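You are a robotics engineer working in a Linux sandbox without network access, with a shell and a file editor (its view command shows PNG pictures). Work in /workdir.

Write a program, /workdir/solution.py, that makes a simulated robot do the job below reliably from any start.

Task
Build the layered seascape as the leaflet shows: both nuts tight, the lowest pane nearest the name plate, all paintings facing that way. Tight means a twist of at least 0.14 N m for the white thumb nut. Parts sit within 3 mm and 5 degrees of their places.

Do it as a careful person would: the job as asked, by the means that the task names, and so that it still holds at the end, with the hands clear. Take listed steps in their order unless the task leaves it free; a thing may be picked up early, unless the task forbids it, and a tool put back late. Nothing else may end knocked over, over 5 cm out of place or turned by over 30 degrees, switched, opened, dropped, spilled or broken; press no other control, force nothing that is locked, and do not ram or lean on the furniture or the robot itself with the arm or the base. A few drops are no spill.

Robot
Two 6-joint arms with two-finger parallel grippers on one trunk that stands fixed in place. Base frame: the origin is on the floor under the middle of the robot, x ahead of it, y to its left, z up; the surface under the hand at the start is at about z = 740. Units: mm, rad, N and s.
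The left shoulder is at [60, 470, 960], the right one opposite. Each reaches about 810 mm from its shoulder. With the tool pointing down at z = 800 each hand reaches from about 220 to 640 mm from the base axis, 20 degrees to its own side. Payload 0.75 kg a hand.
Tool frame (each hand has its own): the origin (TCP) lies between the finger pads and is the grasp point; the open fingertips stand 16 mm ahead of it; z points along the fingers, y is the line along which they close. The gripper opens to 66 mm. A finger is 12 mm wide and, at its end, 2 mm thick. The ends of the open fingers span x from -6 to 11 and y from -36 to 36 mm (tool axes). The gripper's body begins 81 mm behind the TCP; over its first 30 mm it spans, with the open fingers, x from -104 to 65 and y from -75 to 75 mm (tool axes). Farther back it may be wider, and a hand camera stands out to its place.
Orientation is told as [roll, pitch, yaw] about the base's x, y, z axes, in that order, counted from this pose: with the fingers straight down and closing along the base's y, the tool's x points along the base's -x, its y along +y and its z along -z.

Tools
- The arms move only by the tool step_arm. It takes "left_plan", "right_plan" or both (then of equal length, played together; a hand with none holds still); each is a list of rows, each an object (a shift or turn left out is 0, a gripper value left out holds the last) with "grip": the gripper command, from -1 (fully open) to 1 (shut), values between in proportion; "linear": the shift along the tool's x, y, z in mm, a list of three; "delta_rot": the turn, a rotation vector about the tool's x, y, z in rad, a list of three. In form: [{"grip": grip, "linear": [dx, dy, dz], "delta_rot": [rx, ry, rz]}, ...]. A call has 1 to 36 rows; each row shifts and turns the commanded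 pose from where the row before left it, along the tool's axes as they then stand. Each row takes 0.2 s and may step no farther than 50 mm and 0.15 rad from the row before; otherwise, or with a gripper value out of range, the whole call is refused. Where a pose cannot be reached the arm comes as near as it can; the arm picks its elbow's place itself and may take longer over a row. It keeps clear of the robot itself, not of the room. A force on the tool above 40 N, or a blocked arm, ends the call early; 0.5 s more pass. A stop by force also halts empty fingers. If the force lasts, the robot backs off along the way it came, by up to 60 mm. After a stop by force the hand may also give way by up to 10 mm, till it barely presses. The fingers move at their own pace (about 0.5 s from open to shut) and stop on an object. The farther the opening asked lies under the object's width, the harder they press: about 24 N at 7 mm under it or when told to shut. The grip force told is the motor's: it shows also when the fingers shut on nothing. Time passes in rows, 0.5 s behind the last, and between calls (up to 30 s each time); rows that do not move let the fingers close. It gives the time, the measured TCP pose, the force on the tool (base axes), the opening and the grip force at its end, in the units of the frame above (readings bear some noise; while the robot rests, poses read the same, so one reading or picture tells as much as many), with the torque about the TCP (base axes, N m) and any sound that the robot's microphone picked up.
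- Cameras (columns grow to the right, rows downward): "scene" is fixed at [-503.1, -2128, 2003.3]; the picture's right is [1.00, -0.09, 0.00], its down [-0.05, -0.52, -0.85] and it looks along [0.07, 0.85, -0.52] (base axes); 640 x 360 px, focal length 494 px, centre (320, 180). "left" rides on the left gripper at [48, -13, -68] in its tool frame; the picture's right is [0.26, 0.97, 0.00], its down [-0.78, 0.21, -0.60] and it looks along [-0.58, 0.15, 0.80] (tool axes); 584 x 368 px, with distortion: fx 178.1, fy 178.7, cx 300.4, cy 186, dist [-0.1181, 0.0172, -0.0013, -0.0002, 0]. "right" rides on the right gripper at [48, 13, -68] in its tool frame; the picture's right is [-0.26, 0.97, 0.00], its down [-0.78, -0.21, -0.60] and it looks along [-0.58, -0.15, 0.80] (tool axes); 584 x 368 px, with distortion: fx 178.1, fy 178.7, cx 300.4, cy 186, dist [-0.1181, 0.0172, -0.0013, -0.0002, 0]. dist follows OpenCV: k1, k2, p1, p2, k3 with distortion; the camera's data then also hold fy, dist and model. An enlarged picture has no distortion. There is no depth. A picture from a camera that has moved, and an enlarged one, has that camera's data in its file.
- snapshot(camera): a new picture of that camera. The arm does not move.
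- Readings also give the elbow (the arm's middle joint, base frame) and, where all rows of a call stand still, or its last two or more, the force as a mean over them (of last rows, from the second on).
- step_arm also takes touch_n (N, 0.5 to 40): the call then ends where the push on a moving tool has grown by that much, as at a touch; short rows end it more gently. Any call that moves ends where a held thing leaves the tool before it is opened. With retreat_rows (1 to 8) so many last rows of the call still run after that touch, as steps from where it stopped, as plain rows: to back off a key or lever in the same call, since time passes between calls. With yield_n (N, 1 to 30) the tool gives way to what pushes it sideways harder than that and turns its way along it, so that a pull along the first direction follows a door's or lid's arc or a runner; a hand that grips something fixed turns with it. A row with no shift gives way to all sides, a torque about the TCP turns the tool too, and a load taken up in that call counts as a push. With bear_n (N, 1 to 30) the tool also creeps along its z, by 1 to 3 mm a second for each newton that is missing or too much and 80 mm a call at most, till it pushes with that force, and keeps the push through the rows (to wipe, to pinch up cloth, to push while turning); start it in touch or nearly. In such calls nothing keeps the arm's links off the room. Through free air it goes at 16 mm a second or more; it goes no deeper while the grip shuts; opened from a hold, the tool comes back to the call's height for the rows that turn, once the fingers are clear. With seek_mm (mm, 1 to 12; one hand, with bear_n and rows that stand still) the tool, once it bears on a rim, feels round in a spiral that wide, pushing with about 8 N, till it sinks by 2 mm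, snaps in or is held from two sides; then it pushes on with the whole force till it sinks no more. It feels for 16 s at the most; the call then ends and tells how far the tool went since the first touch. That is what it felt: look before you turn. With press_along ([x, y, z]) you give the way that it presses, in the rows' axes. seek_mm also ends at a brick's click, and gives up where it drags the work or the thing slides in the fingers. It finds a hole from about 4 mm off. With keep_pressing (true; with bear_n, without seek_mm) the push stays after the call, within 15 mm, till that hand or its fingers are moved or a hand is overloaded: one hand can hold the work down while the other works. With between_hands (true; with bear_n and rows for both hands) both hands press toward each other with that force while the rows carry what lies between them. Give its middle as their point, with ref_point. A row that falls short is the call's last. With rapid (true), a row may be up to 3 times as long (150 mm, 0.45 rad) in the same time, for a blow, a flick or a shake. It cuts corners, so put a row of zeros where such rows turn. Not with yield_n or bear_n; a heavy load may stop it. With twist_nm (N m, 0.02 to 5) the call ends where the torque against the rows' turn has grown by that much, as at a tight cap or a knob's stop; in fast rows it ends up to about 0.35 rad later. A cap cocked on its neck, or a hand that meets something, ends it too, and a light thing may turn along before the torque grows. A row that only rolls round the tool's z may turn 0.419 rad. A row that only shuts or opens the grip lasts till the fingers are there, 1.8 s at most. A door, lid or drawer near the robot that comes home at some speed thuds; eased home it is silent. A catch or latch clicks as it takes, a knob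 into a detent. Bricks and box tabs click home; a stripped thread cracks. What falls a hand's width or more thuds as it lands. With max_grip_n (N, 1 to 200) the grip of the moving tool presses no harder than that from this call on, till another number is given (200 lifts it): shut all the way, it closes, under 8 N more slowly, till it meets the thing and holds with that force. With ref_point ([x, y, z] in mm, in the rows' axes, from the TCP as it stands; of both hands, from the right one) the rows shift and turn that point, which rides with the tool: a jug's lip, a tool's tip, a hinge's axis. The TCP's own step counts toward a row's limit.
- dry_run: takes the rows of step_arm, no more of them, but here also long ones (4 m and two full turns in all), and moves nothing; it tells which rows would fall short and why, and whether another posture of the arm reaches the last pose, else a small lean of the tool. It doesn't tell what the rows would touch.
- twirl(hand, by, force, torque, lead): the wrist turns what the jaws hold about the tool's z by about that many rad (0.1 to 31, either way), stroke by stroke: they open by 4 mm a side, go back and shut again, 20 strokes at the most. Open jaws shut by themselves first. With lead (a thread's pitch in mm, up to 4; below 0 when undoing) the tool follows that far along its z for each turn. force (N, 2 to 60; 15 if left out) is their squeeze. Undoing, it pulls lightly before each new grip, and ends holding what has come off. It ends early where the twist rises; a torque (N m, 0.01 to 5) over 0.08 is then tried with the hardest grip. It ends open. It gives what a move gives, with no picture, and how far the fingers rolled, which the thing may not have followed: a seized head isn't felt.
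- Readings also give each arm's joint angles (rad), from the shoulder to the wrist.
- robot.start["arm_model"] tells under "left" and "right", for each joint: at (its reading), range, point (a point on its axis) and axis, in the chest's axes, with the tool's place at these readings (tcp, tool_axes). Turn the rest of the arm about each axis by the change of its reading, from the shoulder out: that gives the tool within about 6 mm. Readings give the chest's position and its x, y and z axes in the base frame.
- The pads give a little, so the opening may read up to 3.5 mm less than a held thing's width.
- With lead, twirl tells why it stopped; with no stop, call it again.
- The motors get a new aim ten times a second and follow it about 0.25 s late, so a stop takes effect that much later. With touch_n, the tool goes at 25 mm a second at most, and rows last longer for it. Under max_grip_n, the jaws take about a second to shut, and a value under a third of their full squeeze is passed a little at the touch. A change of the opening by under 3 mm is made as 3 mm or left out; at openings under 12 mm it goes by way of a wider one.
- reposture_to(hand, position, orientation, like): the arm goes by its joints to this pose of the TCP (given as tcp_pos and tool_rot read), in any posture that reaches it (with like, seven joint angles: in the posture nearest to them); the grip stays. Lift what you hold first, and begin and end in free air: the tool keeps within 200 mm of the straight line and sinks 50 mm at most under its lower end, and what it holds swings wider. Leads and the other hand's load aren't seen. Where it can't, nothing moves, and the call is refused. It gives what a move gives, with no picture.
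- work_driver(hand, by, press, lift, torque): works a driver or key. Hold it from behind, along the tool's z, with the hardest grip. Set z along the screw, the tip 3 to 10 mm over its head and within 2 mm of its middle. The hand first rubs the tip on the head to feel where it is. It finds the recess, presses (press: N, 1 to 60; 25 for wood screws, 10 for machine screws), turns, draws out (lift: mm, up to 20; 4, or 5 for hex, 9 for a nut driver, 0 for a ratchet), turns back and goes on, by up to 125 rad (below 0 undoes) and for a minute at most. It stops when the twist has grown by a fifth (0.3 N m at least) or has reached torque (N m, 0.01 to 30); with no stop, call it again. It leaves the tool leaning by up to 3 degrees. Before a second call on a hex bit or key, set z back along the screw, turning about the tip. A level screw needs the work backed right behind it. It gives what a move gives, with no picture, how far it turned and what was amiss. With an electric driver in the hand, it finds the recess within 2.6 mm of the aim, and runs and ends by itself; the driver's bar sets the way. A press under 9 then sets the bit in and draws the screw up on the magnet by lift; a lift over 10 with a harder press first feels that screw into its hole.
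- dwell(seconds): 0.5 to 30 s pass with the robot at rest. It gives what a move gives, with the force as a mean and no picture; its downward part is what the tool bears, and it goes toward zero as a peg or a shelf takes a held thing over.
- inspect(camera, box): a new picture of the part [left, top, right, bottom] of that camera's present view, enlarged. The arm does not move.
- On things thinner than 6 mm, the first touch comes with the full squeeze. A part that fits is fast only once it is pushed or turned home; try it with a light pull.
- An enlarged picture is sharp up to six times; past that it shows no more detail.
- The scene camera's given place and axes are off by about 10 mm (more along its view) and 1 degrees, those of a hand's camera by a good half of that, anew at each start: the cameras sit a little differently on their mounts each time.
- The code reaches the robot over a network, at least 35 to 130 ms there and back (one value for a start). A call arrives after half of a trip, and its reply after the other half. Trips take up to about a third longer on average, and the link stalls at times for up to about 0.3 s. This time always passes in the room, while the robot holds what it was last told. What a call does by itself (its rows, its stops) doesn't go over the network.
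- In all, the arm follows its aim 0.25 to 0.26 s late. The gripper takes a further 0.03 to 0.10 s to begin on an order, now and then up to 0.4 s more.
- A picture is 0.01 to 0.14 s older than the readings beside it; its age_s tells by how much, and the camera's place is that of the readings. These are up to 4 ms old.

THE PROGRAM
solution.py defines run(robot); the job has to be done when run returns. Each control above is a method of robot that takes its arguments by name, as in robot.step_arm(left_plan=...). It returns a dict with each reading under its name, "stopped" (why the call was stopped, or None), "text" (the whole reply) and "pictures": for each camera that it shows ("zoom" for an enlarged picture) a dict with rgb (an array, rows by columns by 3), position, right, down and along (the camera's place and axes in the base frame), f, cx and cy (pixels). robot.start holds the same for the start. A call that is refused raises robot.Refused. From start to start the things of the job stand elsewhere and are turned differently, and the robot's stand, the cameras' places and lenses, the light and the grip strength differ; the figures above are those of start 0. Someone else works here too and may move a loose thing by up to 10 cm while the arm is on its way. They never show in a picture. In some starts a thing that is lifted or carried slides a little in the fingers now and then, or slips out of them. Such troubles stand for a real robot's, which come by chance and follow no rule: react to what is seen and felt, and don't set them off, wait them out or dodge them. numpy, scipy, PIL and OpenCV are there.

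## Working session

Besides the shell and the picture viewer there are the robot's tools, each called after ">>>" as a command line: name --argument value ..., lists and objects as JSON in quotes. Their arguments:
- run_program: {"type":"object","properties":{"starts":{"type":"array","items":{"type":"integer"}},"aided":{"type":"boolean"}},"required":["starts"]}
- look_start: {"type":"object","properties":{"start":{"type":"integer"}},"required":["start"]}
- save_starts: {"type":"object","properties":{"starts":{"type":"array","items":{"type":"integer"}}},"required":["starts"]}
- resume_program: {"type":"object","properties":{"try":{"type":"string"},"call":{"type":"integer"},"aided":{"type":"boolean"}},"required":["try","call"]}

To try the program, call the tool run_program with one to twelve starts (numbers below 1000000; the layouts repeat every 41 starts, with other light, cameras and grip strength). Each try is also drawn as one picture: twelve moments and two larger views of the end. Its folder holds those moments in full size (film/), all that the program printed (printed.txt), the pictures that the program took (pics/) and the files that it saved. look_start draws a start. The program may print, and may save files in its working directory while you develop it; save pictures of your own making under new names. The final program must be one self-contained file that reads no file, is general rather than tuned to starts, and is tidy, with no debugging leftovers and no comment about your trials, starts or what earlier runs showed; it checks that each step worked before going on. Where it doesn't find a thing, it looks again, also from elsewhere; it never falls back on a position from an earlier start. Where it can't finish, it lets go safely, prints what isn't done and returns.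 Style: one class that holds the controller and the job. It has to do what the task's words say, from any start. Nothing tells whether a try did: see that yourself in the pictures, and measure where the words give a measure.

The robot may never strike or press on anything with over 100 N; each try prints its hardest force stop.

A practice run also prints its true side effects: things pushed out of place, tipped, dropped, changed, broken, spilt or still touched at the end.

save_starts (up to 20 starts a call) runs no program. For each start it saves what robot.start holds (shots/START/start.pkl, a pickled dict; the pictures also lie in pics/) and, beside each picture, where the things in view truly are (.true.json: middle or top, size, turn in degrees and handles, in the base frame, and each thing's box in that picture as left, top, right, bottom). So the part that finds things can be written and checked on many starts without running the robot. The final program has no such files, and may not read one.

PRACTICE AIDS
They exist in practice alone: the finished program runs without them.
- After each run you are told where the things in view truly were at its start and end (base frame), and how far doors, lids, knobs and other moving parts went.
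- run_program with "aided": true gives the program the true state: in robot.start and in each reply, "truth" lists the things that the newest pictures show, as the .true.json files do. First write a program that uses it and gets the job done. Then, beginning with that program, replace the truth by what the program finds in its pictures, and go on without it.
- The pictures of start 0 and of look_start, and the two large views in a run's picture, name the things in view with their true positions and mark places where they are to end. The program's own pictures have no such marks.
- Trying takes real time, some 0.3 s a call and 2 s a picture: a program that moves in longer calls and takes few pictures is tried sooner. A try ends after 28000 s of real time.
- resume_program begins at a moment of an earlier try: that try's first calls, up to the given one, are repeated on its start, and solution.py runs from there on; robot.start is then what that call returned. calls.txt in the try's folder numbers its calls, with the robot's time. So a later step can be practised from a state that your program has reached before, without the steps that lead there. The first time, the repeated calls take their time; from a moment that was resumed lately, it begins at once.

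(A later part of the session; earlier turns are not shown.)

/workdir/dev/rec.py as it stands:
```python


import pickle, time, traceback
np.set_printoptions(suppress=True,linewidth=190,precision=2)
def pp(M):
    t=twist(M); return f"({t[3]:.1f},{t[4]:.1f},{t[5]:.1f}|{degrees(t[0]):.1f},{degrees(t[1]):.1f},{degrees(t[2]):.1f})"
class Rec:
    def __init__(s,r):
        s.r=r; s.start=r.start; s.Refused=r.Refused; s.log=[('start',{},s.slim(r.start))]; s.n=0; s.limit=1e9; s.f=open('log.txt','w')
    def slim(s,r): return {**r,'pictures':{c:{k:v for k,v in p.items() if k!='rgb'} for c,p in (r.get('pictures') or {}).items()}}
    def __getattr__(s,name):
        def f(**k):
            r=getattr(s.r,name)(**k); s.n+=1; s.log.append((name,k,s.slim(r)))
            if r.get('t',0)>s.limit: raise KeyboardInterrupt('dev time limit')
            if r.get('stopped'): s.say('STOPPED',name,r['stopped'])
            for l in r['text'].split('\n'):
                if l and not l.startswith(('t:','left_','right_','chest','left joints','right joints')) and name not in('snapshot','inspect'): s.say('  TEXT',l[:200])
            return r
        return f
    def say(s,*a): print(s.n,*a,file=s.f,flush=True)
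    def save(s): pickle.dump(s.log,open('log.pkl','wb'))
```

```bash
cd /workdir && cat src/f_plan.py; sed -n 1,230p src/g_skill.py
```

```text
    # ------------------------------------------------------------ planning

    def effort(self, hand, M):
        """How awkward a pose is for the arm; infinite where it can't be reached."""
        q, length = backward(hand, M) - self.state[self.arms[hand].block[ZEROS]], stretch(hand, M)
        spare = np.minimum(q - JOINT_LOW, JOINT_HIGH - q).min(-1)
        cost = (np.maximum(length - 560, 0) / 20) ** 2 + (np.maximum(0.3 - spare, 0) / 0.17) ** 2
        for tool in self.arms[hand].failed:
            cost = cost + 5 * np.exp(-(((M - tool) / [0.4, 0.4, 0.4, 50]) ** 2).sum((-2, -1)))
        return np.where((length < REACH + 4) & (spare > 0) & (M[..., 0, 3] > 215), cost, np.inf)

    def efforts(self, hand, thing, poses):
        """How awkward each grasp of the thing is at each of these poses."""
        upward = (poses[:, None, 2:3] @ thing.grasps)[:, :, 0]
        steep, level = (0.5, 0.3) if thing.kind == "nut" else (0.3, 1)
        usable = np.nonzero((upward[..., 2] < -steep) & (abs(upward[..., 1]) < level))
        tools, pinch = poses[usable[0]] @ thing.grasps[usable[1]], carry(thing.grasps, PINCH)
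        costs = np.full(upward.shape[:2], np.inf)
        costs[usable] = (np.maximum(self.effort(hand, tools), self.effort(hand, move(HOVER * Z) @ tools))
                         + (np.arccos(np.minimum(-tools[:, 2, 2], 1)) / 0.8) ** 2
                         + 20 * abs(tools[:, 2, 1]) - 0.5 * tools[:, 2, 0])
        return costs + (norm(pinch[:, :2], axis=1) / 30) ** 2 + (pinch[:, 2] - pinch[:, 2].min()) / 3

    def stance(self, thing):
        """The thing's pose, not below the ground. A pane that leans in its slot counts as upright."""
        M = self.frame(thing)
        if thing.kind == "pane" and isinstance(thing.carrier, Record):
            return M @ move(6 * Z) @ spin(X, -np.arctan2(M[2, 1], M[2, 2])) @ move(-6 * Z)
        if thing.kind == "pane":
            corners = carry(M, thing.shape.corners)
            return move((np.minimum(self.ground(corners), FLOOR) - corners[:, 2]).max(initial=0) * Z) @ M
        return M

    def hindrance(self, thing, tool, points):
        """The cost of what stands round a grasp, and the opening for it: where room is short, the fingers open less."""
        tools, best = move(np.outer([0, 15, HOVER], Z)) @ tool, (np.inf, None)
        for spread in (2 * SPREAD,) * (thing.kind == "pane") + (SPREAD, SPREAD / 2):
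            cost = cramp(self.clearance(tools, thing.width + spread, points).min())
            if cost < best[0]:
                best = cost, thing.width + spread
            if cost == 0:
                break
        return best

    def plan(self, thing, goals=None, extra=0, skip=()):
        """The best hand, grasp, opening and goal to take the thing, and in one go to one of these poses, if any."""
        start = self.stance(thing)
        costs = {hand: self.efforts(hand, thing, start[None]) + extra
                 + (0 if goals is None else self.efforts(hand, thing, goals)) for hand in SIDE if hand != thing.carrier}
        here = self.around(OTHER[thing.carrier]) if isinstance(thing.carrier, str) else self.obstacles(*skip)
        there, best = self.obstacles(thing, *skip), Record(cost=np.inf)
        for least, hand, number in sorted((least, hand, number) for hand in costs
                                          for number, least in enumerate(costs[hand].min(0))):
            if least >= best.cost:
                break
            grasp = thing.grasps[number]
            hindrance, opening = self.hindrance(thing, start @ grasp, here)
            cost = costs[hand][:, number] + hindrance
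            for goal in np.argsort(cost)[:40]:
                if cost[goal] < best.cost and goals is not None:
                    tools = move(np.outer([10, 25, 45], Z)) @ goals[goal] @ grasp
                    cost[goal] += cramp(self.clearance(tools, thing.width + SPREAD, there).min())
                if cost[goal] < best.cost:
                    best = Record(hand=hand, grasp=grasp, opening=opening, goal=goal, cost=cost[goal])
        return best

    def onward(self, thing, poses, goals, extra=0, hands=SIDE):
        """For each pose, the least effort of taking the thing from there to one of the goals."""
        return np.min([(self.efforts(hand, thing, poses) + (self.efforts(hand, thing, goals) + extra).min(0)).min(1)
                       for hand in hands], axis=0)

    def free_places(self, thing, avoid):
        """Poses on the felt where the thing can stand or a fallen nut can lie, and how much room it has at each."""
        def spread(rests, step):
            x, y = (a.ravel() for a in np.meshgrid(np.arange(-250, 50, step), np.arange(-340, 341, step)))
            return (flat(x, y, 0, 0)[:, None] @ rests.reshape(-1, 4, 4)).reshape(-1, 4, 4)
        local = spread(spin(Z, np.arange(0, 2 * pi, pi / 2 if thing.kind == "nut" else pi / 6)), 40)
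        if thing.kind == "nut" and self.frame(thing)[2, 2] < 0.5:
            sides = lying(thing.shape, 1) @ spin(Z, np.arange(3) * pi / 3)
            local = np.vstack([local, spread(spin(Z, np.arange(8) * pi / 4)[:, None] @ sides, 68),
                               spread(spin(Z, np.arange(4) * pi / 2) @ lying(thing.shape, 2), 68)])
        local = local[(abs(carry(local, thing.shape.corners)[..., :2]) < [268, 372]).all((1, 2))]
        poses = self.frame(self.board) @ local
        outline = carry(poses, np.unique(cloud(thing.shape.corners, 12) * [1, 1, 0], axis=0))[..., :2]
        room = KDTree(np.vstack([self.obstacles(thing), avoid])[:, :2]).query(outline)[0].min(1)
        return poses[room > 20], room[room > 20]

    def relay(self, thing, goals, extra, avoid):
        """A plan that takes the thing to a free place, from where it is easily taken on to one of the goals."""
        poses, room = self.free_places(thing, avoid)
        far = 150 - 120 * poses[:, 2, 2] + norm((poses - goals[0])[:, :2, 3], axis=1) / 20
        extra = np.minimum(extra, 100)
        later = np.minimum(self.onward(thing, poses, goals, extra), far) + (30 / room) ** 2
        for _ in range(10):
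            plan = self.plan(thing, poses, later[:, None])
            if plan.cost == np.inf:
                break
            plan.place = poses[plan.goal]
            rest, thing.pose = thing.pose, plan.place
            hindered = min(self.plan(thing, goals, extra).cost, far[plan.goal]) - later[plan.goal]
            thing.pose = rest
            if hindered < 1.5:
                break
            later[norm((poses - plan.place)[:, :3, 3], axis=1) < 1] += hindered
        return plan

    def scoop_way(self, pane, grasp, slope):
        """Tool poses: beside a lying pane, with the lower finger under its side, and raising that to this slope."""
        M = self.stance(pane)
        side = 60 * np.sign(grasp[0, 3]) * X
        rise = max(slope - np.arcsin(M[2, :3] @ side / 60), 0) * np.sign(side[0] * M[2, 1])
        raised = M @ move(-side) @ spin(Z, np.linspace(0, rise, 4)) @ move(side)
        edge, tool = carry(raised, side), raised[-1] @ grasp
        under = edge[0] + (SCOOP_OPENING - pane.width) / 2 * np.sign(tool[2, 1]) * tool[:3, 1]
        return move(np.vstack([under + M[:3, :3] @ (0.4 * side), under, edge[2:]]) - edge[-1]) @ tool

    def plan_scoop(self, pane, seat):
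        """The best hand, grasp and slope to take up a lying pane, and where to offer it to the other hand."""
        x, y, z, yaw, tilt = (a.ravel() for a in np.meshgrid(
            (330, 380), (-50, 0, 50), (930, 980), radians((-120, -90, -60, 60, 90, 120)), (-0.5, 0, 0.5)))
        meetings, options = flat(x, y, yaw, z) @ spin(Y, tilt), []
        for hand in SIDE:
            taking = self.onward(pane, meetings, seat[None], hands=[OTHER[hand]])
            for grasp in side_grasps(pane.shape.corners[:, 2].max()):
                low_wrist = np.maximum(1000 - carry(meetings @ grasp, -200 * Z)[:, 2], 0) / 50
                later = taking + self.effort(hand, meetings @ grasp) + low_wrist
                off_centre = abs(carry(grasp, PINCH) - pane.shape.middle) @ (0.5, 0, 0.03)
                for slope in radians((38, 48, 58)) if later.min() < np.inf else ():
                    way, meeting = self.scoop_way(pane, grasp, slope), meetings[later.argmin()]
                    cost = self.effort(hand, way).max() + later.min() + off_centre + 3 * slope
                    options.append(Record(cost=cost, hand=hand, grasp=grasp, slope=slope, way=way, meeting=meeting))
        points, best = self.obstacles(pane), Record(cost=np.inf)
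        for option in sorted(options, key=lambda option: option.cost):
            if option.cost < best.cost:
                tools = np.vstack([move([HOVER * Z]) @ option.way[0], option.way])
                gap = self.clearance(tools, SCOOP_OPENING, points).min()
                option.cost += cramp(gap) if gap > 2.5 else np.inf
                best = min(best, option, key=lambda option: option.cost)
        return best

    def way_home(self):
        """The base's poses from now till the hands reach its studs and slots from above."""
        def places(front, side):
            x, y = (a.ravel() for a in np.meshgrid(np.arange(front, -65, 15), np.arange(-side, side + 1, 15)))
            poses = np.vstack([way[-1:], self.frame(self.board) @ flat(x, y, 0, 0)])
            return poses, norm((poses - way[-1])[:, :2, 3], axis=1) / 100 + 1.5 * (np.arange(len(poses)) > 0)

        def spinning(thing, at):
            return np.min([(self.efforts(hand, thing, at) + upright_only(thing)).min(1) for hand in SIDE], axis=0)

        way = [self.base.pose]
        if abs(wrap(yaw_of(way[0]) - yaw_of(self.frame(self.board)))) > 0.35:
            poses, cost = places(-150, 60)
            way.append(poses[1 + np.argmin((cost + spinning(self.base, poses))[1:])])
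        poses, cost = places(-178, 75)
        for nut, side in zip(self.nuts, (1, -1)):
            cost += 2 * np.minimum(spinning(nut, poses @ nut_seats(side)[0]), 60)
        for number, pane in enumerate(self.panes):
            if pane.carrier is not self.base:
                cost += 0.5 * np.minimum(self.onward(pane, poses @ pane_seat(number), self.frame(pane)[None]), 60)
        return way + [poses[np.argmin(cost)]]

    # ------------------------------------------------------------ handling

    def unrest(self, thing):
        """Covariance of a move that the thing may have made unseen."""
        if isinstance(thing.carrier, str):
            return spread_about(move(-PINCH) @ thing.pose, SLIP)
        if thing.carrier is None:
            return resting(thing.pose, 1.5, 0.015)
        return (IN_HOLDER if thing.carrier is self.board else IN_SEAT) + LEANING * (thing.kind == "pane")

    def check(self, view, thing):
        return self.see(view, thing, self.unrest(thing))

    def holding(self, hand, thing):
        return thing.width - 4.2 < self.opening(hand) < thing.width + 3

    def hover(self, hand, thing, goal, opening):
        """Takes the empty hand over its goal at the thing; gives its picture from there, if it arrives."""
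        over = move(HOVER * Z) @ goal
        self.make_room(hand, over)
        self.sync(hand)
        if not self.travel(hand, over, grip=grip_for(opening)):
            return None
        view = self.photograph(hand)
        self.see_fingers(view)
        if isinstance(thing.carrier, Record):
            self.see(view, thing.carrier)
        return view

    def descend(self, hand, goal):
        """Takes the open fingers straight down round a thing; false if they meet something."""
        self.glide(hand, [move(HOVER * Z) @ goal, move(21 * Z) @ goal], pace=0.5)
        return self.glide(hand, [move(9 * Z) @ goal], pace=0.4) and self.lower(hand, goal)

    def take_hold(self, thing, plan):
        """Shuts the fingers on the thing in the planned grasp; false if it isn't where it was or the grasp fails.

        A pane shows only edge on to the hand that takes it, so it is looked at beforehand.
        """
        def shifted():
            return norm((self.stance(thing) - planned)[:3, 3]) > 8
        hand, planned = plan.hand, self.stance(thing)
        if isinstance(thing.carrier, str):
            self.post_watcher(thing.carrier)
            self.watch(thing.carrier, thing, self.unrest(thing) + ASKEW)
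        elif thing.kind == "pane" and thing.carrier is not None:
            self.locate(thing)
        view = None if shifted() else self.hover(hand, thing, self.stance(thing) @ plan.grasp, plan.opening)
        if view is None:
            return False
        if thing.kind != "pane" and not self.check(view, thing):
            self.locate(thing)
            return False
        self.match_along(thing, view)
        if shifted():
            return False
        goal = self.stance(thing) @ plan.grasp
        if self.descend(hand, goal):
            self.grip(hand, 0)
            if self.holding(hand, thing):
                return True
        self.arms[hand].failed.append(goal)
        self.let_go(hand, thing)
        if not isinstance(thing.carrier, str):
            self.miss(thing)
        return False

    def miss(self, thing):
        """Looks for a thing that may have been pushed or fallen; a pane no longer counts as standing in its slot."""
        if thing.kind == "pane":
            self.put(thing, None, self.frame(thing), ASKEW)
        self.locate(thing)

    def let_go(self, hand, thing, back=False):
        """Opens the fingers and takes them off the thing: up along the pads, or straight back.

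        Between panes they stay close together.
        """
        self.arms[hand].held = None
        self.grip(hand, thing.width + (5 if self.opening(hand) < 16 and thing.kind == "pane" else SPREAD))
        tool = self.tool(hand)
        away = -Z if back else tool[2, :3] * [1, 0, 1]
        self.glide(hand, [within_reach(hand, tool @ move(HOVER * away / norm(away)))], pace=0.6)

    def pick(self, thing, plan):
        """Takes the thing up, or out of the other hand; false if it isn't where it was."""
        hand, carrier = plan.hand, thing.carrier
        if not self.take_hold(thing, plan):
            return False
        M = self.stance(thing)
        found = twist(inv(self.tool(hand)) @ M @ plan.grasp) * [0, 1, 0, 1, 0, 1]
        if thing.kind != "pane" or carrier is self.board:
            thing.origin = carrier, inv(self.frame(carrier)) @ M
        thing.grasp = plan.grasp
        self.put(thing, hand, untwist(found) @ inv(plan.grasp), 0)
        self.doubt(thing, 0.25 * self.unrest(thing))
        self.arms[hand].held = thing
        if isinstance(carrier, str):
            self.let_go(carrier, thing, back=True)
        else:
            self.glide(hand, [move(HOVER * Z) @ self.tool(hand)], pace=0.4)
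        return True

    def release(self, hand, thing, carrier, M):
        """Lets go of the thing, which is at M in this carrier's frame."""
        self.let_go(hand, thing)
        self.put(thing, carrier, M, 0)
        self.doubt(thing, self.unrest(thing))

    def recover(self, thing, seat=None):
        """Finds a thing that has slipped out of the fingers, first in its holder or seat if it was over that."""
        M = self.frame(thing)
        places = [(None, flat(*M[:2, 3], yaw_of(M))), thing.origin] + ([] if seat is None else [(self.base, seat)])
        near = [place for place in places if norm((self.frame(place[0]) @ place[1] - M)[:2, 3]) < 15]
        self.release(thing.carrier, thing, *near[-1])
        self.miss(thing)

    def set_down(self, hand, carrier, M):
        """Stands the held thing at M in this carrier's frame."""
        def tool(height):
            return move(height * Z) @ self.frame(carrier) @ M @ inv(thing.pose)
        thing = self.arms[hand].held
        self.make_room(hand, tool(0))
        self.travel(hand, tool(26))
        view = self.photograph(hand)
        if carrier is not None:
            self.see(view, carrier)
        self.check(view, thing)
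        self.glide(hand, [tool(14)], pace=0.4)
        if not self.lower(hand, tool(-0.5)):
            self.lower(hand, tool(-0.5), (1, 4))
        self.release(hand, thing, carrier, M)
        if thing.kind == "pane" or not self.check(self.photograph(hand), thing):
            self.locate(thing)

    def tool_for(self, thing, M):
        """The tool's pose that brings the held thing to M in the base's frame."""
        return self.frame(self.base) @ M @ inv(thing.pose)

    def post_watcher(self, hand):
        """Sets the other hand where it sees the face of the held pane, which this hand sees only edge on."""
        pane = self.arms[hand].held
        toward = self.base.pose[:3, :3] @ (1, 0.7 * SIDE[hand], -0.8)
        swept = np.vstack([self.around(OTHER[hand]) + self.base.pose[:3, :3] @ (-12, y, 0) for y in (-60, 0, 60)])
        found = self.lookout(carry(self.frame(pane), 1.4 * pane.shape.middle), 220, toward, swept)
        if found is not None:
            self.travel(*found, grip=-1)

    def watch(self, hand, thing, motion):
        """Looks at the base and at the thing over it or in it; tells of each whether it is there."""
        views = [self.photograph(hand)]
        if thing.kind == "pane":
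            points = np.vstack([carry(self.frame(part), part.shape.corners) for part in (thing, self.base)])
            views.insert(0, self.photograph(OTHER[hand], points))
        return self.see_in(views, self.base, self.unrest(self.base)), self.see_in(views, thing, motion)

    def astray(self, thing, M, upright=False):
        """How far the thing's corners are, or once upright would be, from their places at M in the base's frame."""
        corners, here = thing.shape.corners, self.stance(thing) if upright else self.frame(thing)
        return carry(inv(self.frame(self.base) @ M) @ here, corners) - corners

    def approach(self, hand, M):
        """Brings the held thing to M, just over the base, with the base in sight."""
        thing = self.arms[hand].held
        for _ in range(3):
            over = self.tool_for(thing, move(16 * Z) @ M)
            arriving = norm((over - self.tool(hand))[:2, 3]) > 45
            if arriving:
                self.make_room(hand, over)
            self.travel(hand, over)
            if arriving and thing.kind == "pane":
                self.post_watcher(hand)
            if self.watch(hand, thing, self.unrest(thing))[0]:
                break
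            self.locate(self.base)
        self.glide(hand, [self.tool_for(thing, move(7 * Z) @ M)], pace=0.4)
        self.watch(hand, thing, self.unrest(thing))
        self.glide(hand, [self.tool_for(thing, M)], pace=0.4)

    def easiest_way(self, hand, seat):
        """The way in that suits the arm; if the thing has turned in the fingers, the one that turns it back."""
        thing = self.arms[hand].held
        ways = seat @ ways_in(thing)
        tools = self.tool_for(thing, ways[:, 0])
        turned = norm(twist(inv(self.frame(self.base) @ seat @ thing.grasp) @ tools)[:, :3], axis=1)
        return ways[np.argmin(np.minimum(self.effort(hand, tools), 50) + stretch(hand, tools) / 100
                              + 2 * tools[:, 2, 2] + 12 * turned)]

    def insert(self, hand, seat):
        """Takes the held thing into its seat. Where it stands on something instead, tries a little aside.

        What holds fast as it is lifted for the next try is in.
        """
        thing = self.arms[hand].held
        for number, radius in enumerate((0, 0, 0, 1.5, 1.5, 1.5, 2.5, 2.5, 2.5)):
            aside = move(radius * carry(spin(Z, 2.4 * number), X))
            way = aside @ self.easiest_way(hand, seat)
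            self.approach(hand, way[0])
            for step, row in zip(way[1:], thing.way[1:]):
                goal = self.tool_for(thing, step)
                if not (self.lower(hand, goal, row[5:]) or self.lower(hand, goal, (3, 4))):
                    break
            if self.entered(hand, seat):
                return True
            here = self.tool(hand)
            lifted = move((self.tool_for(thing, move(8 * Z) @ way[0]) - here)[2, 3] * Z) @ here
            self.glide(hand, [lifted], pace=0.4, free=False)
            if (lifted - self.tool(hand))[2, 3] > 6:
                self.glide(hand, [here], pace=0.4, free=False)
                return True
        return False

    def entered(self, hand, seat):
        """Looks whether the held thing is well down in its seat."""
        thing = self.arms[hand].held
        self.watch(hand, thing, self.unrest(thing))
        return self.astray(thing, seat)[:, 2].max() < thing.short and (thing.kind != "nut" or self.start_thread(hand))

    def start_thread(self, hand):
        """Gives the held nut its first turn; true if the stud then holds it against a push from the side."""
        self.roll(hand, STROKE)
        turned, base = self.tool(hand), self.frame(self.base)
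        self.glide(hand, [move(-2 * Z) @ turned @ move(9 * Y)], pace=0.4, free=False)
        self.check(self.photograph(hand), self.base)
        gone = inv(self.frame(self.base)) @ self.tool(hand) - inv(base) @ turned
        self.glide(hand, [turned], pace=0.4, free=False)
        return norm(gone[:2, 3]) < 4.5

    def review(self, hand, thing):
```

```bash
cd /workdir && sed -n 231,566p src/g_skill.py; cat src/z_run.py
```

```text
        """Looks at a thing just left in the base."""
        if not all(self.watch(hand, thing, self.unrest(thing) if thing.kind == "pane" else ASKEW)):
            self.locate(thing)

    def sits(self, thing, seat, above=0, upright=False):
        """Whether the thing is in this seat, or at most so far above it."""
        astray, play = self.astray(thing, seat, upright), above / 3
        astray[:, 2] -= np.clip(astray[:, 2].mean(), 0, above)
        return thing.carrier is self.base and norm(astray.mean(0)) < 2.2 + play and abs(astray).max() < 4 + play

    def straighten(self, pane, seat):
        """Stands a pane upright that leans in its notches, with its top edge loose between the fingertips."""
        plan = self.plan(pane, skip=self.panes)
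        if plan.cost == np.inf:
            return
        hand, grasp = plan.hand, move(10 * Z) @ plan.grasp
        if self.hover(hand, pane, self.frame(pane) @ grasp, pane.width + 9):
            if self.descend(hand, self.frame(pane) @ grasp):
                self.glide(hand, [self.stance(pane) @ grasp], pace=0.3)
            self.release(hand, pane, self.base, seat)
            self.locate(pane)

    def straddle(self, hand, nut):
        """Centres the open fingers round a nut on its stud, wound back for a stroke."""
        def goal(height=0):
            M = self.frame(self.base) @ move(nut.pose[:3, 3] + (20 + height) * Z)
            return M @ self.wound_back(hand, M @ DOWN) @ DOWN @ move(-2.5 * X)
        for _ in range(4):
            if norm((self.tool(hand) - goal())[:3, 3]) > 25:
                self.make_room(hand, goal())
                self.travel(hand, goal(HOVER), grip=grip_for(nut.width + 11))
            view = self.photograph(hand)
            self.see_fingers(view)
            if not self.check(view, self.base):
                self.let_go(hand, nut)
                self.locate(self.base)
                continue
            if norm((self.tool(hand) - goal())[:3, 3]) < 2.4:
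                return
            self.glide(hand, [move((goal(14) - self.tool(hand))[2, 3] * Z) @ self.tool(hand), goal(14)], pace=0.5)
            self.glide(hand, [goal(6)], pace=0.4)
            self.lower(hand, goal())

    def screw(self, nut, seat):
        """Runs the started nut down its stud, stroke by stroke; true once it is tight on the rail."""
        at = self.frame(self.base) @ seat[None]
        hand = min(SIDE, key=lambda hand: (self.efforts(hand, nut, at) + upright_only(nut)).min())
        free = min(FREE_RUN - 2 * STROKE, 2 * pi * (self.astray(nut, seat)[:, 2].mean() + 1))
        self.put(nut, self.base, seat, 0)
        tight, misses = False, 0
        for _ in range(10):
            self.straddle(hand, nut)
            quick = np.clip(free, 0, 2 * STROKE)
            self.roll(hand, quick - STROKE, 0)
            free -= quick
            misses = 0 if self.holding(hand, nut) else misses + 1
            tight = self.tighten(hand, nut, quick - STROKE)
            if tight or misses == 2:
                break
            self.roll(hand, -STROKE, nut.width + 11)
        self.release(hand, nut, self.base, seat)
        self.review(hand, nut)
        return tight and self.sits(nut, seat, 1)

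    def tighten(self, hand, nut, roll):
        """Turns the nut on by small steps; true once it resists with well over the twist asked or the pads slip."""
        twists = [0] * 5
        while roll < STROKE - 0.01 and self.holding(hand, nut):
            roll += 0.08 if twists[-1] > 0.8 * NUT_TWIST else 0.2
            self.roll(hand, roll)
            twists.append(self.twist_felt(hand))
            if min(twists[-2:]) > 1.7 * NUT_TWIST or min(twists[-5:]) > 0.8 * NUT_TWIST < max(twists[-5:]) - 0.08:
                return True
        return False

    def drag(self, goal):
        """Slides the base to this place and then turns it there, holding it by the light bar."""
        base = self.base
        for _ in range(8):
            shift = (goal - base.pose)[:3, 3] * [1, 1, 0]
            turn = np.clip(wrap(yaw_of(goal) - yaw_of(base.pose)), -2.4, 2.4)
            plan = self.plan(base, None, upright_only(base), (base, self.bar))
            sliding = norm(shift) > 14 or abs(turn) > 0.25 and plan.cost == np.inf
            if sliding:
                plan = self.plan(base, move([shift]) @ base.pose, 0, (base, self.bar))
            if plan.cost == np.inf or not sliding and abs(turn) <= 0.25:
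                return
            hand = plan.hand
            if not sliding and abs(self.roll_at(hand, base.pose @ plan.grasp) - turn / 2) > pi / 2:
                plan.grasp = spin(Z, pi) @ plan.grasp
            if not self.take_hold(base, plan):
                continue
            start, tool = base.pose, self.tool(hand)
            if sliding:
                shares = 0.1, 1 + 10 / max(norm(shift), 10)
                self.glide(hand, [move(shift * share - 3 * Z) @ tool for share in shares], pace=0.3, free=False)
            else:
                self.roll(hand, self.roll_at(hand, tool) - turn - 0.25 * np.sign(turn), pace=0.25)
            M = self.tool(hand) @ inv(tool) @ start
            base.pose = flat(*M[:2, 3], yaw_of(M))
            self.let_go(hand, base)
            view = self.photograph(hand)
            if not self.match(base, [view], [start, *line(start, base.pose, 9)], 3, 0.04):
                self.locate(base)
                view = self.photograph(hand)
            if not self.see(view, self.bar, ASKEW):
                self.locate(self.bar)
            self.mount(self.bar, BAR_SEATS)

    def make_way(self, thing):
        """Slides a pane outward in its holder, if that lets a hand get at the thing much better."""
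        best = Record(cost=min(self.plan(thing).cost, 60) - 3, pane=None)
        for pane, (x, y) in zip(self.panes, HOLDERS):
            rest = pane.pose
            if pane.carrier is self.board and norm((self.frame(pane) - self.frame(thing))[:2, 3]) < 130:
                others = KDTree(self.obstacles(pane, self.board))
                for shift in (45, 70) if best.cost > 2 else ():
                    goal = pane.pose = flat(x, y + shift * np.sign(y), -pi / 2, 0)
                    cost = self.plan(thing).cost + shift / 30 if norm((goal - rest)[:2, 3]) > 12 else np.inf
                    if cost < best.cost and others.query(carry(self.frame(pane), pane.shape.cloud))[0].min() > 2:
                        best = Record(cost=cost, pane=pane, goal=goal)
                    pane.pose = rest
        if best.pane is None:
            return False
        pane, goal = best.pane, best.goal
        plan = self.plan(pane, self.frame(self.board) @ goal[None])
        if plan.cost < np.inf and self.take_hold(pane, plan):
            shift = (self.frame(self.board) @ goal - self.frame(pane))[:3, 3]
            self.glide(plan.hand, [move(shift + Z) @ self.tool(plan.hand)], pace=0.2, free=False)
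            self.release(plan.hand, pane, self.board, goal)
            self.locate(pane)
        return plan.cost < np.inf

    def turn_over(self, thing):
        """Takes a rail or the bar that lies on its side or back to a free place, and lets it roll to the next face."""
        M, usual = self.frame(thing), (thing.grasps, thing.width)
        quarters = round(np.arctan2(M[2, 1], M[2, 2]) / (pi / 2))
        rest = lying(thing.shape, quarters)
        _, thing.width, height = np.ptp(carry(rest, thing.shape.corners), axis=0)
        thing.grasps = inv(rest) @ grasps((-55, -33, -11, 11, 33, 55), height - 5, (0, pi), LEANS)
        share, drop = (0.38, 0) if abs(quarters) == 1 else (0.62, 22)
        tilted = move(drop * Z) @ lying(thing.shape, share * quarters)
        places, room = self.free_places(thing, np.empty((0, 3)))
        try:
            plan = self.plan(thing, places @ tilted, (60 / room[:, None]) ** 2)
            if plan.cost == np.inf:
                raise RuntimeError(f"no hand can turn the {thing.name} over")
            if self.pick(thing, plan):
                self.set_down(plan.hand, None, places[plan.goal] @ tilted)
                self.locate(thing)
        finally:
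            thing.grasps, thing.width = usual

    def scoop(self, pane, seat):
        """Takes up a lying pane by its side and holds it upright for the other hand."""
        plan = self.plan_scoop(pane, self.frame(self.base) @ seat)
        if plan.cost == np.inf:
            raise RuntimeError(f"no finger gets under the {pane.name}")
        hand = plan.hand
        view = self.hover(hand, pane, plan.way[0], SCOOP_OPENING)
        if view is None or self.see(view, self.board) is False or not self.check(view, pane):
            return self.locate(pane)
        way = self.scoop_way(pane, plan.grasp, plan.slope)
        if self.descend(hand, way[0]) and self.glide(hand, way[1:2], pace=0.2, free=False):
            self.grip(hand, 0)
            self.glide(hand, way[2:], pace=0.3, free=False)
        if not self.holding(hand, pane):
            self.arms[hand].failed.append(way[1])
            self.let_go(hand, pane, back=True)
            return self.locate(pane)
        self.put(pane, hand, inv(plan.grasp), 0)
        self.doubt(pane, 4 * self.unrest(pane))
        self.arms[hand].held = pane
        self.glide(hand, [within_reach(hand, move(HOVER * Z) @ self.tool(hand))], pace=0.4)
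        self.make_room(hand, plan.meeting @ plan.grasp)
        self.travel(hand, plan.meeting @ plan.grasp)

    # ------------------------------------------------------------ the job

    def stage(self, thing, goals, extra=0, avoid=np.empty((0, 3))):
        """Moves the thing about the felt till one grasp takes it to one of the goals; gives that plan."""
        for _ in range(8):
            in_the_way = (norm((avoid - self.frame(thing)[:3, 3])[:, :2], axis=1) < 26).any()
            plan = Record(cost=np.inf) if in_the_way else self.plan(thing, goals, extra)
            if thing.carrier is not None or thing.kind == "pane" or plan.cost < 7:
                break
            if self.make_way(thing):
                continue
            relay = self.relay(thing, goals, extra, avoid)
            if plan.cost <= relay.cost + 3:
                break
            try:
                if self.pick(thing, relay):
                    self.set_down(relay.hand, None, relay.place)
            except LookupError:
                self.recover(thing)
        if plan.cost == np.inf:
            raise RuntimeError(f"no hand can take the {thing.name} to its place")
        return plan

    def mount(self, thing, seats):
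        """Puts a part into one of these seats; takes it anew if it slips from the fingers, has fallen or sits badly.

        A nut is only started on its stud. A loose part that no hand seems to get at is looked at once more.
        """
        is_nut, looked_again = thing.kind == "nut", False
        for attempt in range(12):
            if any(self.sits(thing, seat, 6 * is_nut, upright=attempt > 6) for seat in seats):
                return
            fallen, left_at = thing.carrier is None and self.frame(thing)[2, 2] < 0.72, None
            try:
                if thing.kind == "pane" and self.sits(thing, seats[0], upright=True):
                    self.straighten(thing, seats[0])
                elif fallen and thing.kind == "pane":
                    self.scoop(thing, seats[0])
                elif fallen and not is_nut:
                    self.turn_over(thing)
                else:
                    plan = self.stage(thing, self.frame(self.base) @ seats, upright_only(thing) if is_nut else 0)
                    left_at = move(5.5 * is_nut * Z) @ seats[plan.goal]
                    if self.pick(thing, plan):
                        self.place(plan.hand, seats[plan.goal], left_at)
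            except LookupError:
                self.recover(thing, left_at)
            except RuntimeError:
                if looked_again or thing.carrier is not None or thing.pose is None:
                    raise
                self.locate(thing)
                looked_again = True
        raise RuntimeError(f"the {thing.name} doesn't go into its place")

    def place(self, hand, seat, left_at):
        """Leaves the held thing in its seat, or else where it came from."""
        thing = self.arms[hand].held
        if thing.kind == "nut":
            seat = seat @ self.wound_back(hand, self.tool_for(thing, seat))
        if self.insert(hand, seat):
            self.release(hand, thing, self.base, left_at)
            self.review(hand, thing)
        else:
            self.set_down(hand, *thing.origin)

    def share_out(self, pair, seats):
        """Pairs two like parts with the two sides of the base, so that each has an easy way."""
        def cost(thing, side):
            here, goals = self.frame(thing), seats(side)
            return min(self.onward(thing, here[None], goals)[0], 10) + norm((goals[0] - here)[:2, 3]) / 50
        sides = min(((1, -1), (-1, 1)), key=lambda sides: sum(map(cost, pair, sides)))
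        return list(zip(pair, sides))

    def find_all(self):
        for _ in range(3):
            views = self.survey()
            if self.find_base(views) and self.find_board(views):
                break
        else:
            raise RuntimeError("the base and its board can't be found")
        for thing in [self.bar, *self.rails, *self.nuts]:
            self.search(thing, views)
        self.find_name_plate()

    def fit_rails(self):
        for rail, side in self.share_out(self.rails, lambda side: self.base.pose @ rail_seat(side)[None]):
            self.mount(rail, rail_seat(side)[None])
            self.base.shape, rail.pose = joined(self.base.shape, rail.shape, rail_seat(side)), None
            self.base.least_share = rail.least_share

    def bring_base_near(self):
        """Clears the nuts out of the base's way, each to its side, and slides the base to where the hands reach it."""
        way, poses = self.way_home(), []
        for start, goal in itertools.pairwise(way):
            moved = move((goal - start)[:3, 3]) @ start
            poses += [start, *line(start, moved), *line(moved, goal)]
        swept = carry(np.array(poses), cloud(box(-92, 92, -92, 92, 0, 0), 15)).reshape(-1, 3)
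        for nut, side in self.share_out(self.nuts, lambda side: way[-1] @ nut_seats(side)):
            self.stage(nut, way[-1] @ nut_seats(side), upright_only(nut), swept)
        for goal in way[1:]:
            self.drag(goal)

    def fit_nuts(self):
        for nut, side in self.share_out(self.nuts, lambda side: self.base.pose @ nut_seats(side)):
            seats = nut_seats(side)
            for _ in range(4):
                self.mount(nut, seats)
                if self.screw(nut, min(seats, key=lambda seat: norm(seat - nut.pose))):
                    break
            else:
                raise RuntimeError("a nut doesn't get tight")

    def true_up(self):
        """Looks over the finished row from the front, and straightens the panes that a finger has tipped."""
        seats = [pane_seat(number) for number in range(len(self.panes))]
        for aside in (0.3, -0.3, 0, 0.3):
            base = self.frame(self.base)
            view = self.view_from(carry(base, (15, 0, 95)), 220, base[:3, :3] @ (1, aside, -1.2),
                                  carry(base, box(-92, 92, -92, 92, 20, 130)))
            if view is not None and self.check(view, self.base):
                leaning = [(pane, seat) for pane, seat in zip(self.panes, seats)
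                           if self.check(view, pane) and not self.sits(pane, seat)]
                if not leaning:
                    return
                for pane, seat in reversed(leaning):
                    self.straighten(pane, seat)
        raise RuntimeError("the panes aren't seen to stand upright")

    def give_up(self):
        """Stands what is held back where it came from."""
        for hand, arm in self.arms.items():
            thing = arm.held
            if thing is not None:
                    self.set_down(hand, *thing.origin)
                arm.held = None
            self.grip(hand, 66)

    def build(self):
        """The steps of the leaflet, in their order."""
        steps = [("finding the parts", self.find_all),
                 ("the light bar", functools.partial(self.mount, self.bar, BAR_SEATS)),
                 ("the rails", self.fit_rails),
                 ("bringing the base within reach", self.bring_base_near),
                 ("the nuts", self.fit_nuts)]
        steps += [("the " + pane.name, functools.partial(self.mount, pane, pane_seat(number)[None]))
                  for number, pane in enumerate(self.panes)]
        steps.append(("the last check", self.true_up))
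        for number, (_, step) in enumerate(steps):
            try:
                step()
            except Exception as trouble:
                print(f"Stopped: {trouble}. Not done: {', '.join(name for name, _ in steps[number:])}.")
                self.give_up()
                break
        else:
            print("The seascape is built.")
        for hand in SIDE:
            self.withdraw(hand)


def run(robot):
    SeascapeBuilder(robot).build()
```

```bash
cd /workdir && export OMP_NUM_THREADS=1 && sed -n 1,200p dev/off.py | head -120; cat mk.sh; cat dev/sum.sh
```

```text
# offline dry run of the job's logic: perfect arms and eyes
exec(open('/workdir/dev/env.py').read())
class Off(SeascapeBuilder):
    out=''; t=95; between=None; turned=0; worst=(99,''); audit=False
    def lag(s,hand,q,way): return 0*q
    def sync(s,hand): s.arms[hand].synced=True
    def photograph(s,hand,points=None): s.t+=.3; s.looker=hand; return Record(hand=hand)
    def see(s,view,thing,motion=None): return True
    def see_fingers(s,view): pass
    def start_thread(s,hand): return True
    def locate(s,thing):
        if thing.kind!='pane': raise RuntimeError('locate '+thing.name)
        super().locate(thing); M=s.frame(thing); c=carry(inv(M),(s.tool(s.looker)@s.arms[s.looker].wide.mount)[:3,3])-thing.shape.middle; s.out+=f' <{s.looker[0]}{degrees(np.arcsin(c[1]/norm(c))):.0f},{norm(c):.0f}>'
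    def take_hold(s,thing,plan):
        s.between=thing; s.turned=0; s.out+=f" {thing.name[:4]}:{plan.hand[0]}{plan.cost:.0f}/{degrees(np.arccos(min(1,-(s.frame(thing)@plan.grasp)[2,2]))):.0f}"; return super().take_hold(thing,plan)
    def set_down(s,hand,c,M): s.out+=f">({M[0,3]:.0f},{M[1,3]:.0f})"; super().set_down(hand,c,M)
    def screw(s,nut,seat): s.turned=5; return super().screw(nut,seat)
    def post_watcher(s,hand):
        super().post_watcher(hand); a=s.arms[OTHER[hand]]; c=(s.tool(OTHER[hand])@a.wide.mount)[:3,3]; d=carry(inv(s.base.pose),c); s.out+=f'[{d[0]:.0f},{d[1]:.0f},{d[2]:.0f}]' if os.environ.get('W') else ''
    def drag(s,goal): s.out+=f" home({goal[0,3]:.0f},{goal[1,3]:.0f})"; super().drag(goal)
    def travel(s,hand,goal,grip=None):
        s.audit=True; out=super().travel(hand,goal,grip); s.audit=False; return out
    def make_way(s,t):
        o=super().make_way(t); s.out+=' WAY'*bool(o); return o
    def match(s,*a,**k): return True
    def fake(s,**a):
        r=dict(s.reply); r['stopped']=None; r['text']=''
        for h in SIDE:
            if h+'_plan' not in a: continue
            M=reading_pose(r,h); P=[]
            for row in a[h+'_plan']:
                M=M@pose(row.get('delta_rot',(0,0,0)),row.get('linear',(0,0,0))); s.t+=.2; P.append(M)
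                if 'grip' in row:
                    o=33*(1-row['grip']); r[h+'_opening']=max(o,s.between.width-1) if s.between is not None else o
                if not row.get('linear'): s.turned+=max(row.get('delta_rot',[0]*3)[2],0)
                q=backward(h,M)
                if stretch(h,M)>604 or (q<JOINT_LOW-.1).any() or (q>JOINT_HIGH+.1).any(): s.out+=f' !reach{stretch(h,M):.0f}{q.round(1)}' if '!reach' not in s.out[-60:] else ''
            if s.audit:
                held=s.arms[h].held; g=s.clearance(np.array(P),r[h+'_opening'],s.around(h),None if held is None else carry(held.pose,held.shape.corners)).min()
                if g<0: G=s.clearance(np.array(P),r[h+'_opening'],s.around(h),None if held is None else carry(held.pose,held.shape.corners)); s.out+=f' !gap{g:.0f}{h[0]}{"H" if held else ""}@{P[G.argmin()][:3,3].round()}{G.argmin()}/{len(G)}'
            r[h+'_tcp_pos']=M[:3,3]; r[h+'_tool_rot']=Rotation.from_matrix((M@DOWN)[:3,:3]).as_euler('xyz'); r[h+'_moment']=np.array([0,0,.25*(s.turned>40)]); s.t+=.6
        return r
def world(s):
    d=pickle.load(open(f'/workdir/shots/{s}/start.pkl','rb')); rob=Record(start=d,Refused=ZeroDivisionError); B=Off(rob); rob.step_arm=B.fake; T={}
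    for c in ('scene','left','right'):
        for t in json.load(open(f'/workdir/shots/{s}/pics/000_{c}.true.json'))['things']: T[(t['name'],tuple(t['centre']))]=t
    T=list(T.values()); get=lambda n:[t for t in T if t['name']==n]
    P=lambda t,dy=90:flat(*t['centre'][:2],radians(t['yaw']+dy),t['foot_top_z'][0])
    M=P(get('sand pane')[0])@move([200,275,0]); B.put(B.board,None,M,0); B.put(B.leaflet,B.board,LEAFLET_ON_BOARD,0)
    for p,(x,y) in zip(B.panes,HOLDERS): B.put(p,B.board,flat(x,y,-pi/2,0),0)
    B.put(B.base,None,P(get('seascape base')[0]),0); B.put(B.bar,None,P(get('light bar')[0]),0)
    for r,t in zip(B.rails,get('notched rail')): B.put(r,None,P(t,-90),0)
    for r,t in zip(B.nuts,get('white thumb nut')): B.put(r,None,P({**t,'yaw':0}),0)
    if B.nuts[1].pose is None: B.put(B.nuts[1],None,flat(*{10:(648,-262),19:(598,-303),27:(596,-297)}[s],0),0)
    if s==38: B.nuts[[n.pose[1,3]>300 for n in B.nuts].index(True)].pose=flat(386,379,pi,750.3)@spin(X,pi/2)@move(-9*Z)
    return B
def job(B):
    B.mount(B.bar,BAR_SEATS); B.fit_rails(); B.bring_base_near(); B.fit_nuts()
    for k,p in enumerate(B.panes): B.mount(p,pane_seat(k)[None])
if __name__=='__main__':
  for s in map(int,sys.argv[1:]):
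    t0=time.time(); B=world(s)
    for h in SIDE: B.withdraw(h)
    try: job(B)
    except RuntimeError as e: B.out+=' FAIL '+str(e)
    print(s,B.out,f'sim {B.t:.0f} cpu {time.time()-t0:.0f}',flush=True)
#!/bin/sh
cd /workdir; cat src/[a-y]_*.py dev/rec.py dev/hooks.py dev/$1.py > solution.py; python3 -c "import solution" && wc -l solution.py
#!/bin/sh
# one line per run: steps with tries
for d in /workdir/runs/$1_*; do printf "%s: " $(basename $d | sed 's/.*start//'); awk '/ MARK /{printf "%s@%d ", $3, $1} /ENTERED -> False/{printf "x"} /ENTERED -> True/{printf "+"} / RECOVER [a-z]/{printf "R(%d)",$1} / LOCATE [a-z]/{printf "L%s(%d)",substr($3,1,2),$1} /STOPPED/{printf "S(%d)",$1} /out of reach/{printf "O(%d)",$1} /SET_DOWN [a-z]/{printf "d"} /TAKE_HOLD -> False/{printf "t"} /SCREW -> False/{printf "N(%d)",$1} /SCREW -> True/{printf "n"}' $d/log.txt; echo; done
```

```bash
cd /workdir && export OMP_NUM_THREADS=1 && (timeout 500 python3 dev/off.py 0 2>&1 | tail -15 > /tmp/o0.txt & timeout 500 python3 dev/off.py 38 2>&1 | tail -15 > /tmp/o38.txt; wait); cat /tmp/o0.txt /tmp/o38.txt
```

```text
0  ligh:l2/24 rail:l0/16 rail:r4/16>(355,-30) rail:r1/32 nut:r0/8>(355,-150) nut:l1/8>(355,170) home(427,15) base:l1/40 nut:r0/0 nut:l0/0 sand:r-0/8 <r-30,211> surf:l-0/8 <l-29,216> wave:r-0/16 <r-28,222> boat:l-0/16 <l-28,227> ligh:l0/16 <l-27,232> hill:r2/32 <r-28,237> suns:l6/40 <l-26,243> sim 806 cpu 11
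38  ligh:r1/16 rail:l0/16 rail:r0/8 nut:l5/42>(299,149) home(386,14) base:r0/24 nut:r0/0 nut:l0/0 sand:r-0/8 <r-30,211> surf:l-0/8 <l-29,216> wave:r-0/8 <r-28,222> boat:l-0/8 <l-28,227> ligh:l-0/8 <l-27,232> hill:r0/24 <r-28,237> suns:l0/24 <l-26,243> sim 736 cpu 7
```

```bash
cd /workdir && cat src/*.py > solution.py && python3 -c "import solution" && wc -l solution.py && cp solution.py /tmp/final_032.py && ls runs | tail -14; d=$(ls -d runs/031_* | head -1); ls $d; head -20 $d/calls.txt | cut -c1-250; ls $d/pics | head; du -sh runs; df -h /workdir | tail -1; cat dev/rec.py
```

```text
2130 solution.py
030_start309
030_start310
031_start330
031_start332
031_start333
031_start338
031_start346
031_start347
031_start352
031_start355
031_start357
031_start365
031_start366
031_start367
calls.txt
ck_bar.pkl
ck_boat.pkl
ck_found.pkl
ck_hill.pkl
ck_lighthouse.pkl
ck_near.pkl
ck_nuts.pkl
ck_rails.pkl
ck_sand.pkl
ck_sunset.pkl
ck_surf.pkl
ck_true.pkl
ck_wave.pkl
film
film.png
log.pkl
log.txt
ov006.jpg
ov008.jpg
ov010.jpg
ov012.jpg
ov014.jpg
ov016.jpg
ov018.jpg
ov021.jpg
ov023.jpg
ov025.jpg
ov027.jpg
ov029.jpg
ov031.jpg
ov033.jpg
ov036.jpg
ov039.jpg
ov041.jpg
ov043.jpg
ov045.jpg
ov048.jpg
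ov052.jpg
ov060.jpg
ov062.jpg
ov068.jpg
ov071.jpg
ov075.jpg
ov082.jpg
ov084.jpg
ov090.jpg
ov093.jpg
ov097.jpg
ov104.jpg
ov106.jpg
ov112.jpg
ov115.jpg
ov117.jpg
ov120.jpg
ov129.jpg
ov132.jpg
ov140.jpg
ov145.jpg
ov148.jpg
ov155.jpg
ov160.jpg
ov164.jpg
ov172.jpg
ov175.jpg
ov183.jpg
ov185.jpg
ov190.jpg
ov193.jpg
ov197.jpg
ov200.jpg
ov204.jpg
ov207.jpg
ov210.jpg
ov213.jpg
ov216.jpg
ov220.jpg
ov223.jpg
ov241.jpg
ov245.jpg
ov253.jpg
ov255.jpg
ov260.jpg
ov263.jpg
ov267.jpg
ov270.jpg
ov274.jpg
ov277.jpg
ov281.jpg
ov284.jpg
ov287.jpg
ov290.jpg
ov294.jpg
ov297.jpg
ov301.jpg
ov318.jpg
ov320.jpg
ov323.jpg
ov331.jpg
ov332.jpg
ov334.jpg
ov335.jpg
ov341.jpg
ov342.jpg
ov345.jpg
ov346.jpg
ov349.jpg
ov352.jpg
ov360.jpg
ov361.jpg
ov363.jpg
ov364.jpg
ov370.jpg
ov371.jpg
ov374.jpg
ov375.jpg
ov378.jpg
ov381.jpg
ov389.jpg
ov390.jpg
ov392.jpg
ov393.jpg
ov399.jpg
ov400.jpg
ov403.jpg
ov404.jpg
ov407.jpg
ov410.jpg
ov418.jpg
ov419.jpg
ov421.jpg
ov422.jpg
ov430.jpg
ov431.jpg
ov434.jpg
ov435.jpg
ov438.jpg
ov441.jpg
ov449.jpg
ov450.jpg
ov452.jpg
ov453.jpg
ov459.jpg
ov460.jpg
ov463.jpg
ov464.jpg
ov467.jpg
ov470.jpg
ov478.jpg
ov479.jpg
ov481.jpg
ov482.jpg
ov488.jpg
ov489.jpg
ov492.jpg
ov493.jpg
ov496.jpg
ov499.jpg
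ov507.jpg
ov508.jpg
ov510.jpg
ov511.jpg
ov517.jpg
ov518.jpg
ov521.jpg
ov522.jpg
ov525.jpg
pics
printed.txt
solution.py
1 1.1 s reposture_to
2 3.3 s step_arm
3 4.2 s reposture_to
4 6.2 s step_arm
5 7.4 s step_arm
6 7.5 s snapshot
7 10.5 s step_arm
8 10.7 s snapshot
9 13.4 s step_arm
10 13.5 s snapshot
11 17.3 s step_arm
12 17.6 s snapshot
13 20.5 s step_arm
14 20.6 s snapshot
15 23.4 s step_arm
16 23.5 s snapshot
17 26.4 s step_arm
18 26.5 s snapshot
19 28.5 s step_arm
20 29.7 s step_arm
000_left.json
000_left.png
000_right.json
000_right.png
000_scene.json
000_scene.png
007_left.json
007_left.png
009_left.json
009_left.png
13G	runs
/dev/vda        252G   19G   63G  24% /


import pickle, time, traceback
np.set_printoptions(suppress=True,linewidth=190,precision=2)
def pp(M):
    t=twist(M); return f"({t[3]:.1f},{t[4]:.1f},{t[5]:.1f}|{degrees(t[0]):.1f},{degrees(t[1]):.1f},{degrees(t[2]):.1f})"
class Rec:
    def __init__(s,r):
        s.r=r; s.start=r.start; s.Refused=r.Refused; s.log=[('start',{},s.slim(r.start))]; s.n=0; s.limit=1e9; s.f=open('log.txt','w')
    def slim(s,r): return {**r,'pictures':{c:{k:v for k,v in p.items() if k!='rgb'} for c,p in (r.get('pictures') or {}).items()}}
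    def __getattr__(s,name):
        def f(**k):
            r=getattr(s.r,name)(**k); s.n+=1; s.log.append((name,k,s.slim(r)))
            if r.get('t',0)>s.limit: raise KeyboardInterrupt('dev time limit')
            if r.get('stopped'): s.say('STOPPED',name,r['stopped'])
            for l in r['text'].split('\n'):
                if l and not l.startswith(('t:','left_','right_','chest','left joints','right joints')) and name not in('snapshot','inspect'): s.say('  TEXT',l[:200])
            return r
        return f
    def say(s,*a): print(s.n,*a,file=s.f,flush=True)
    def save(s): pickle.dump(s.log,open('log.pkl','wb'))
```

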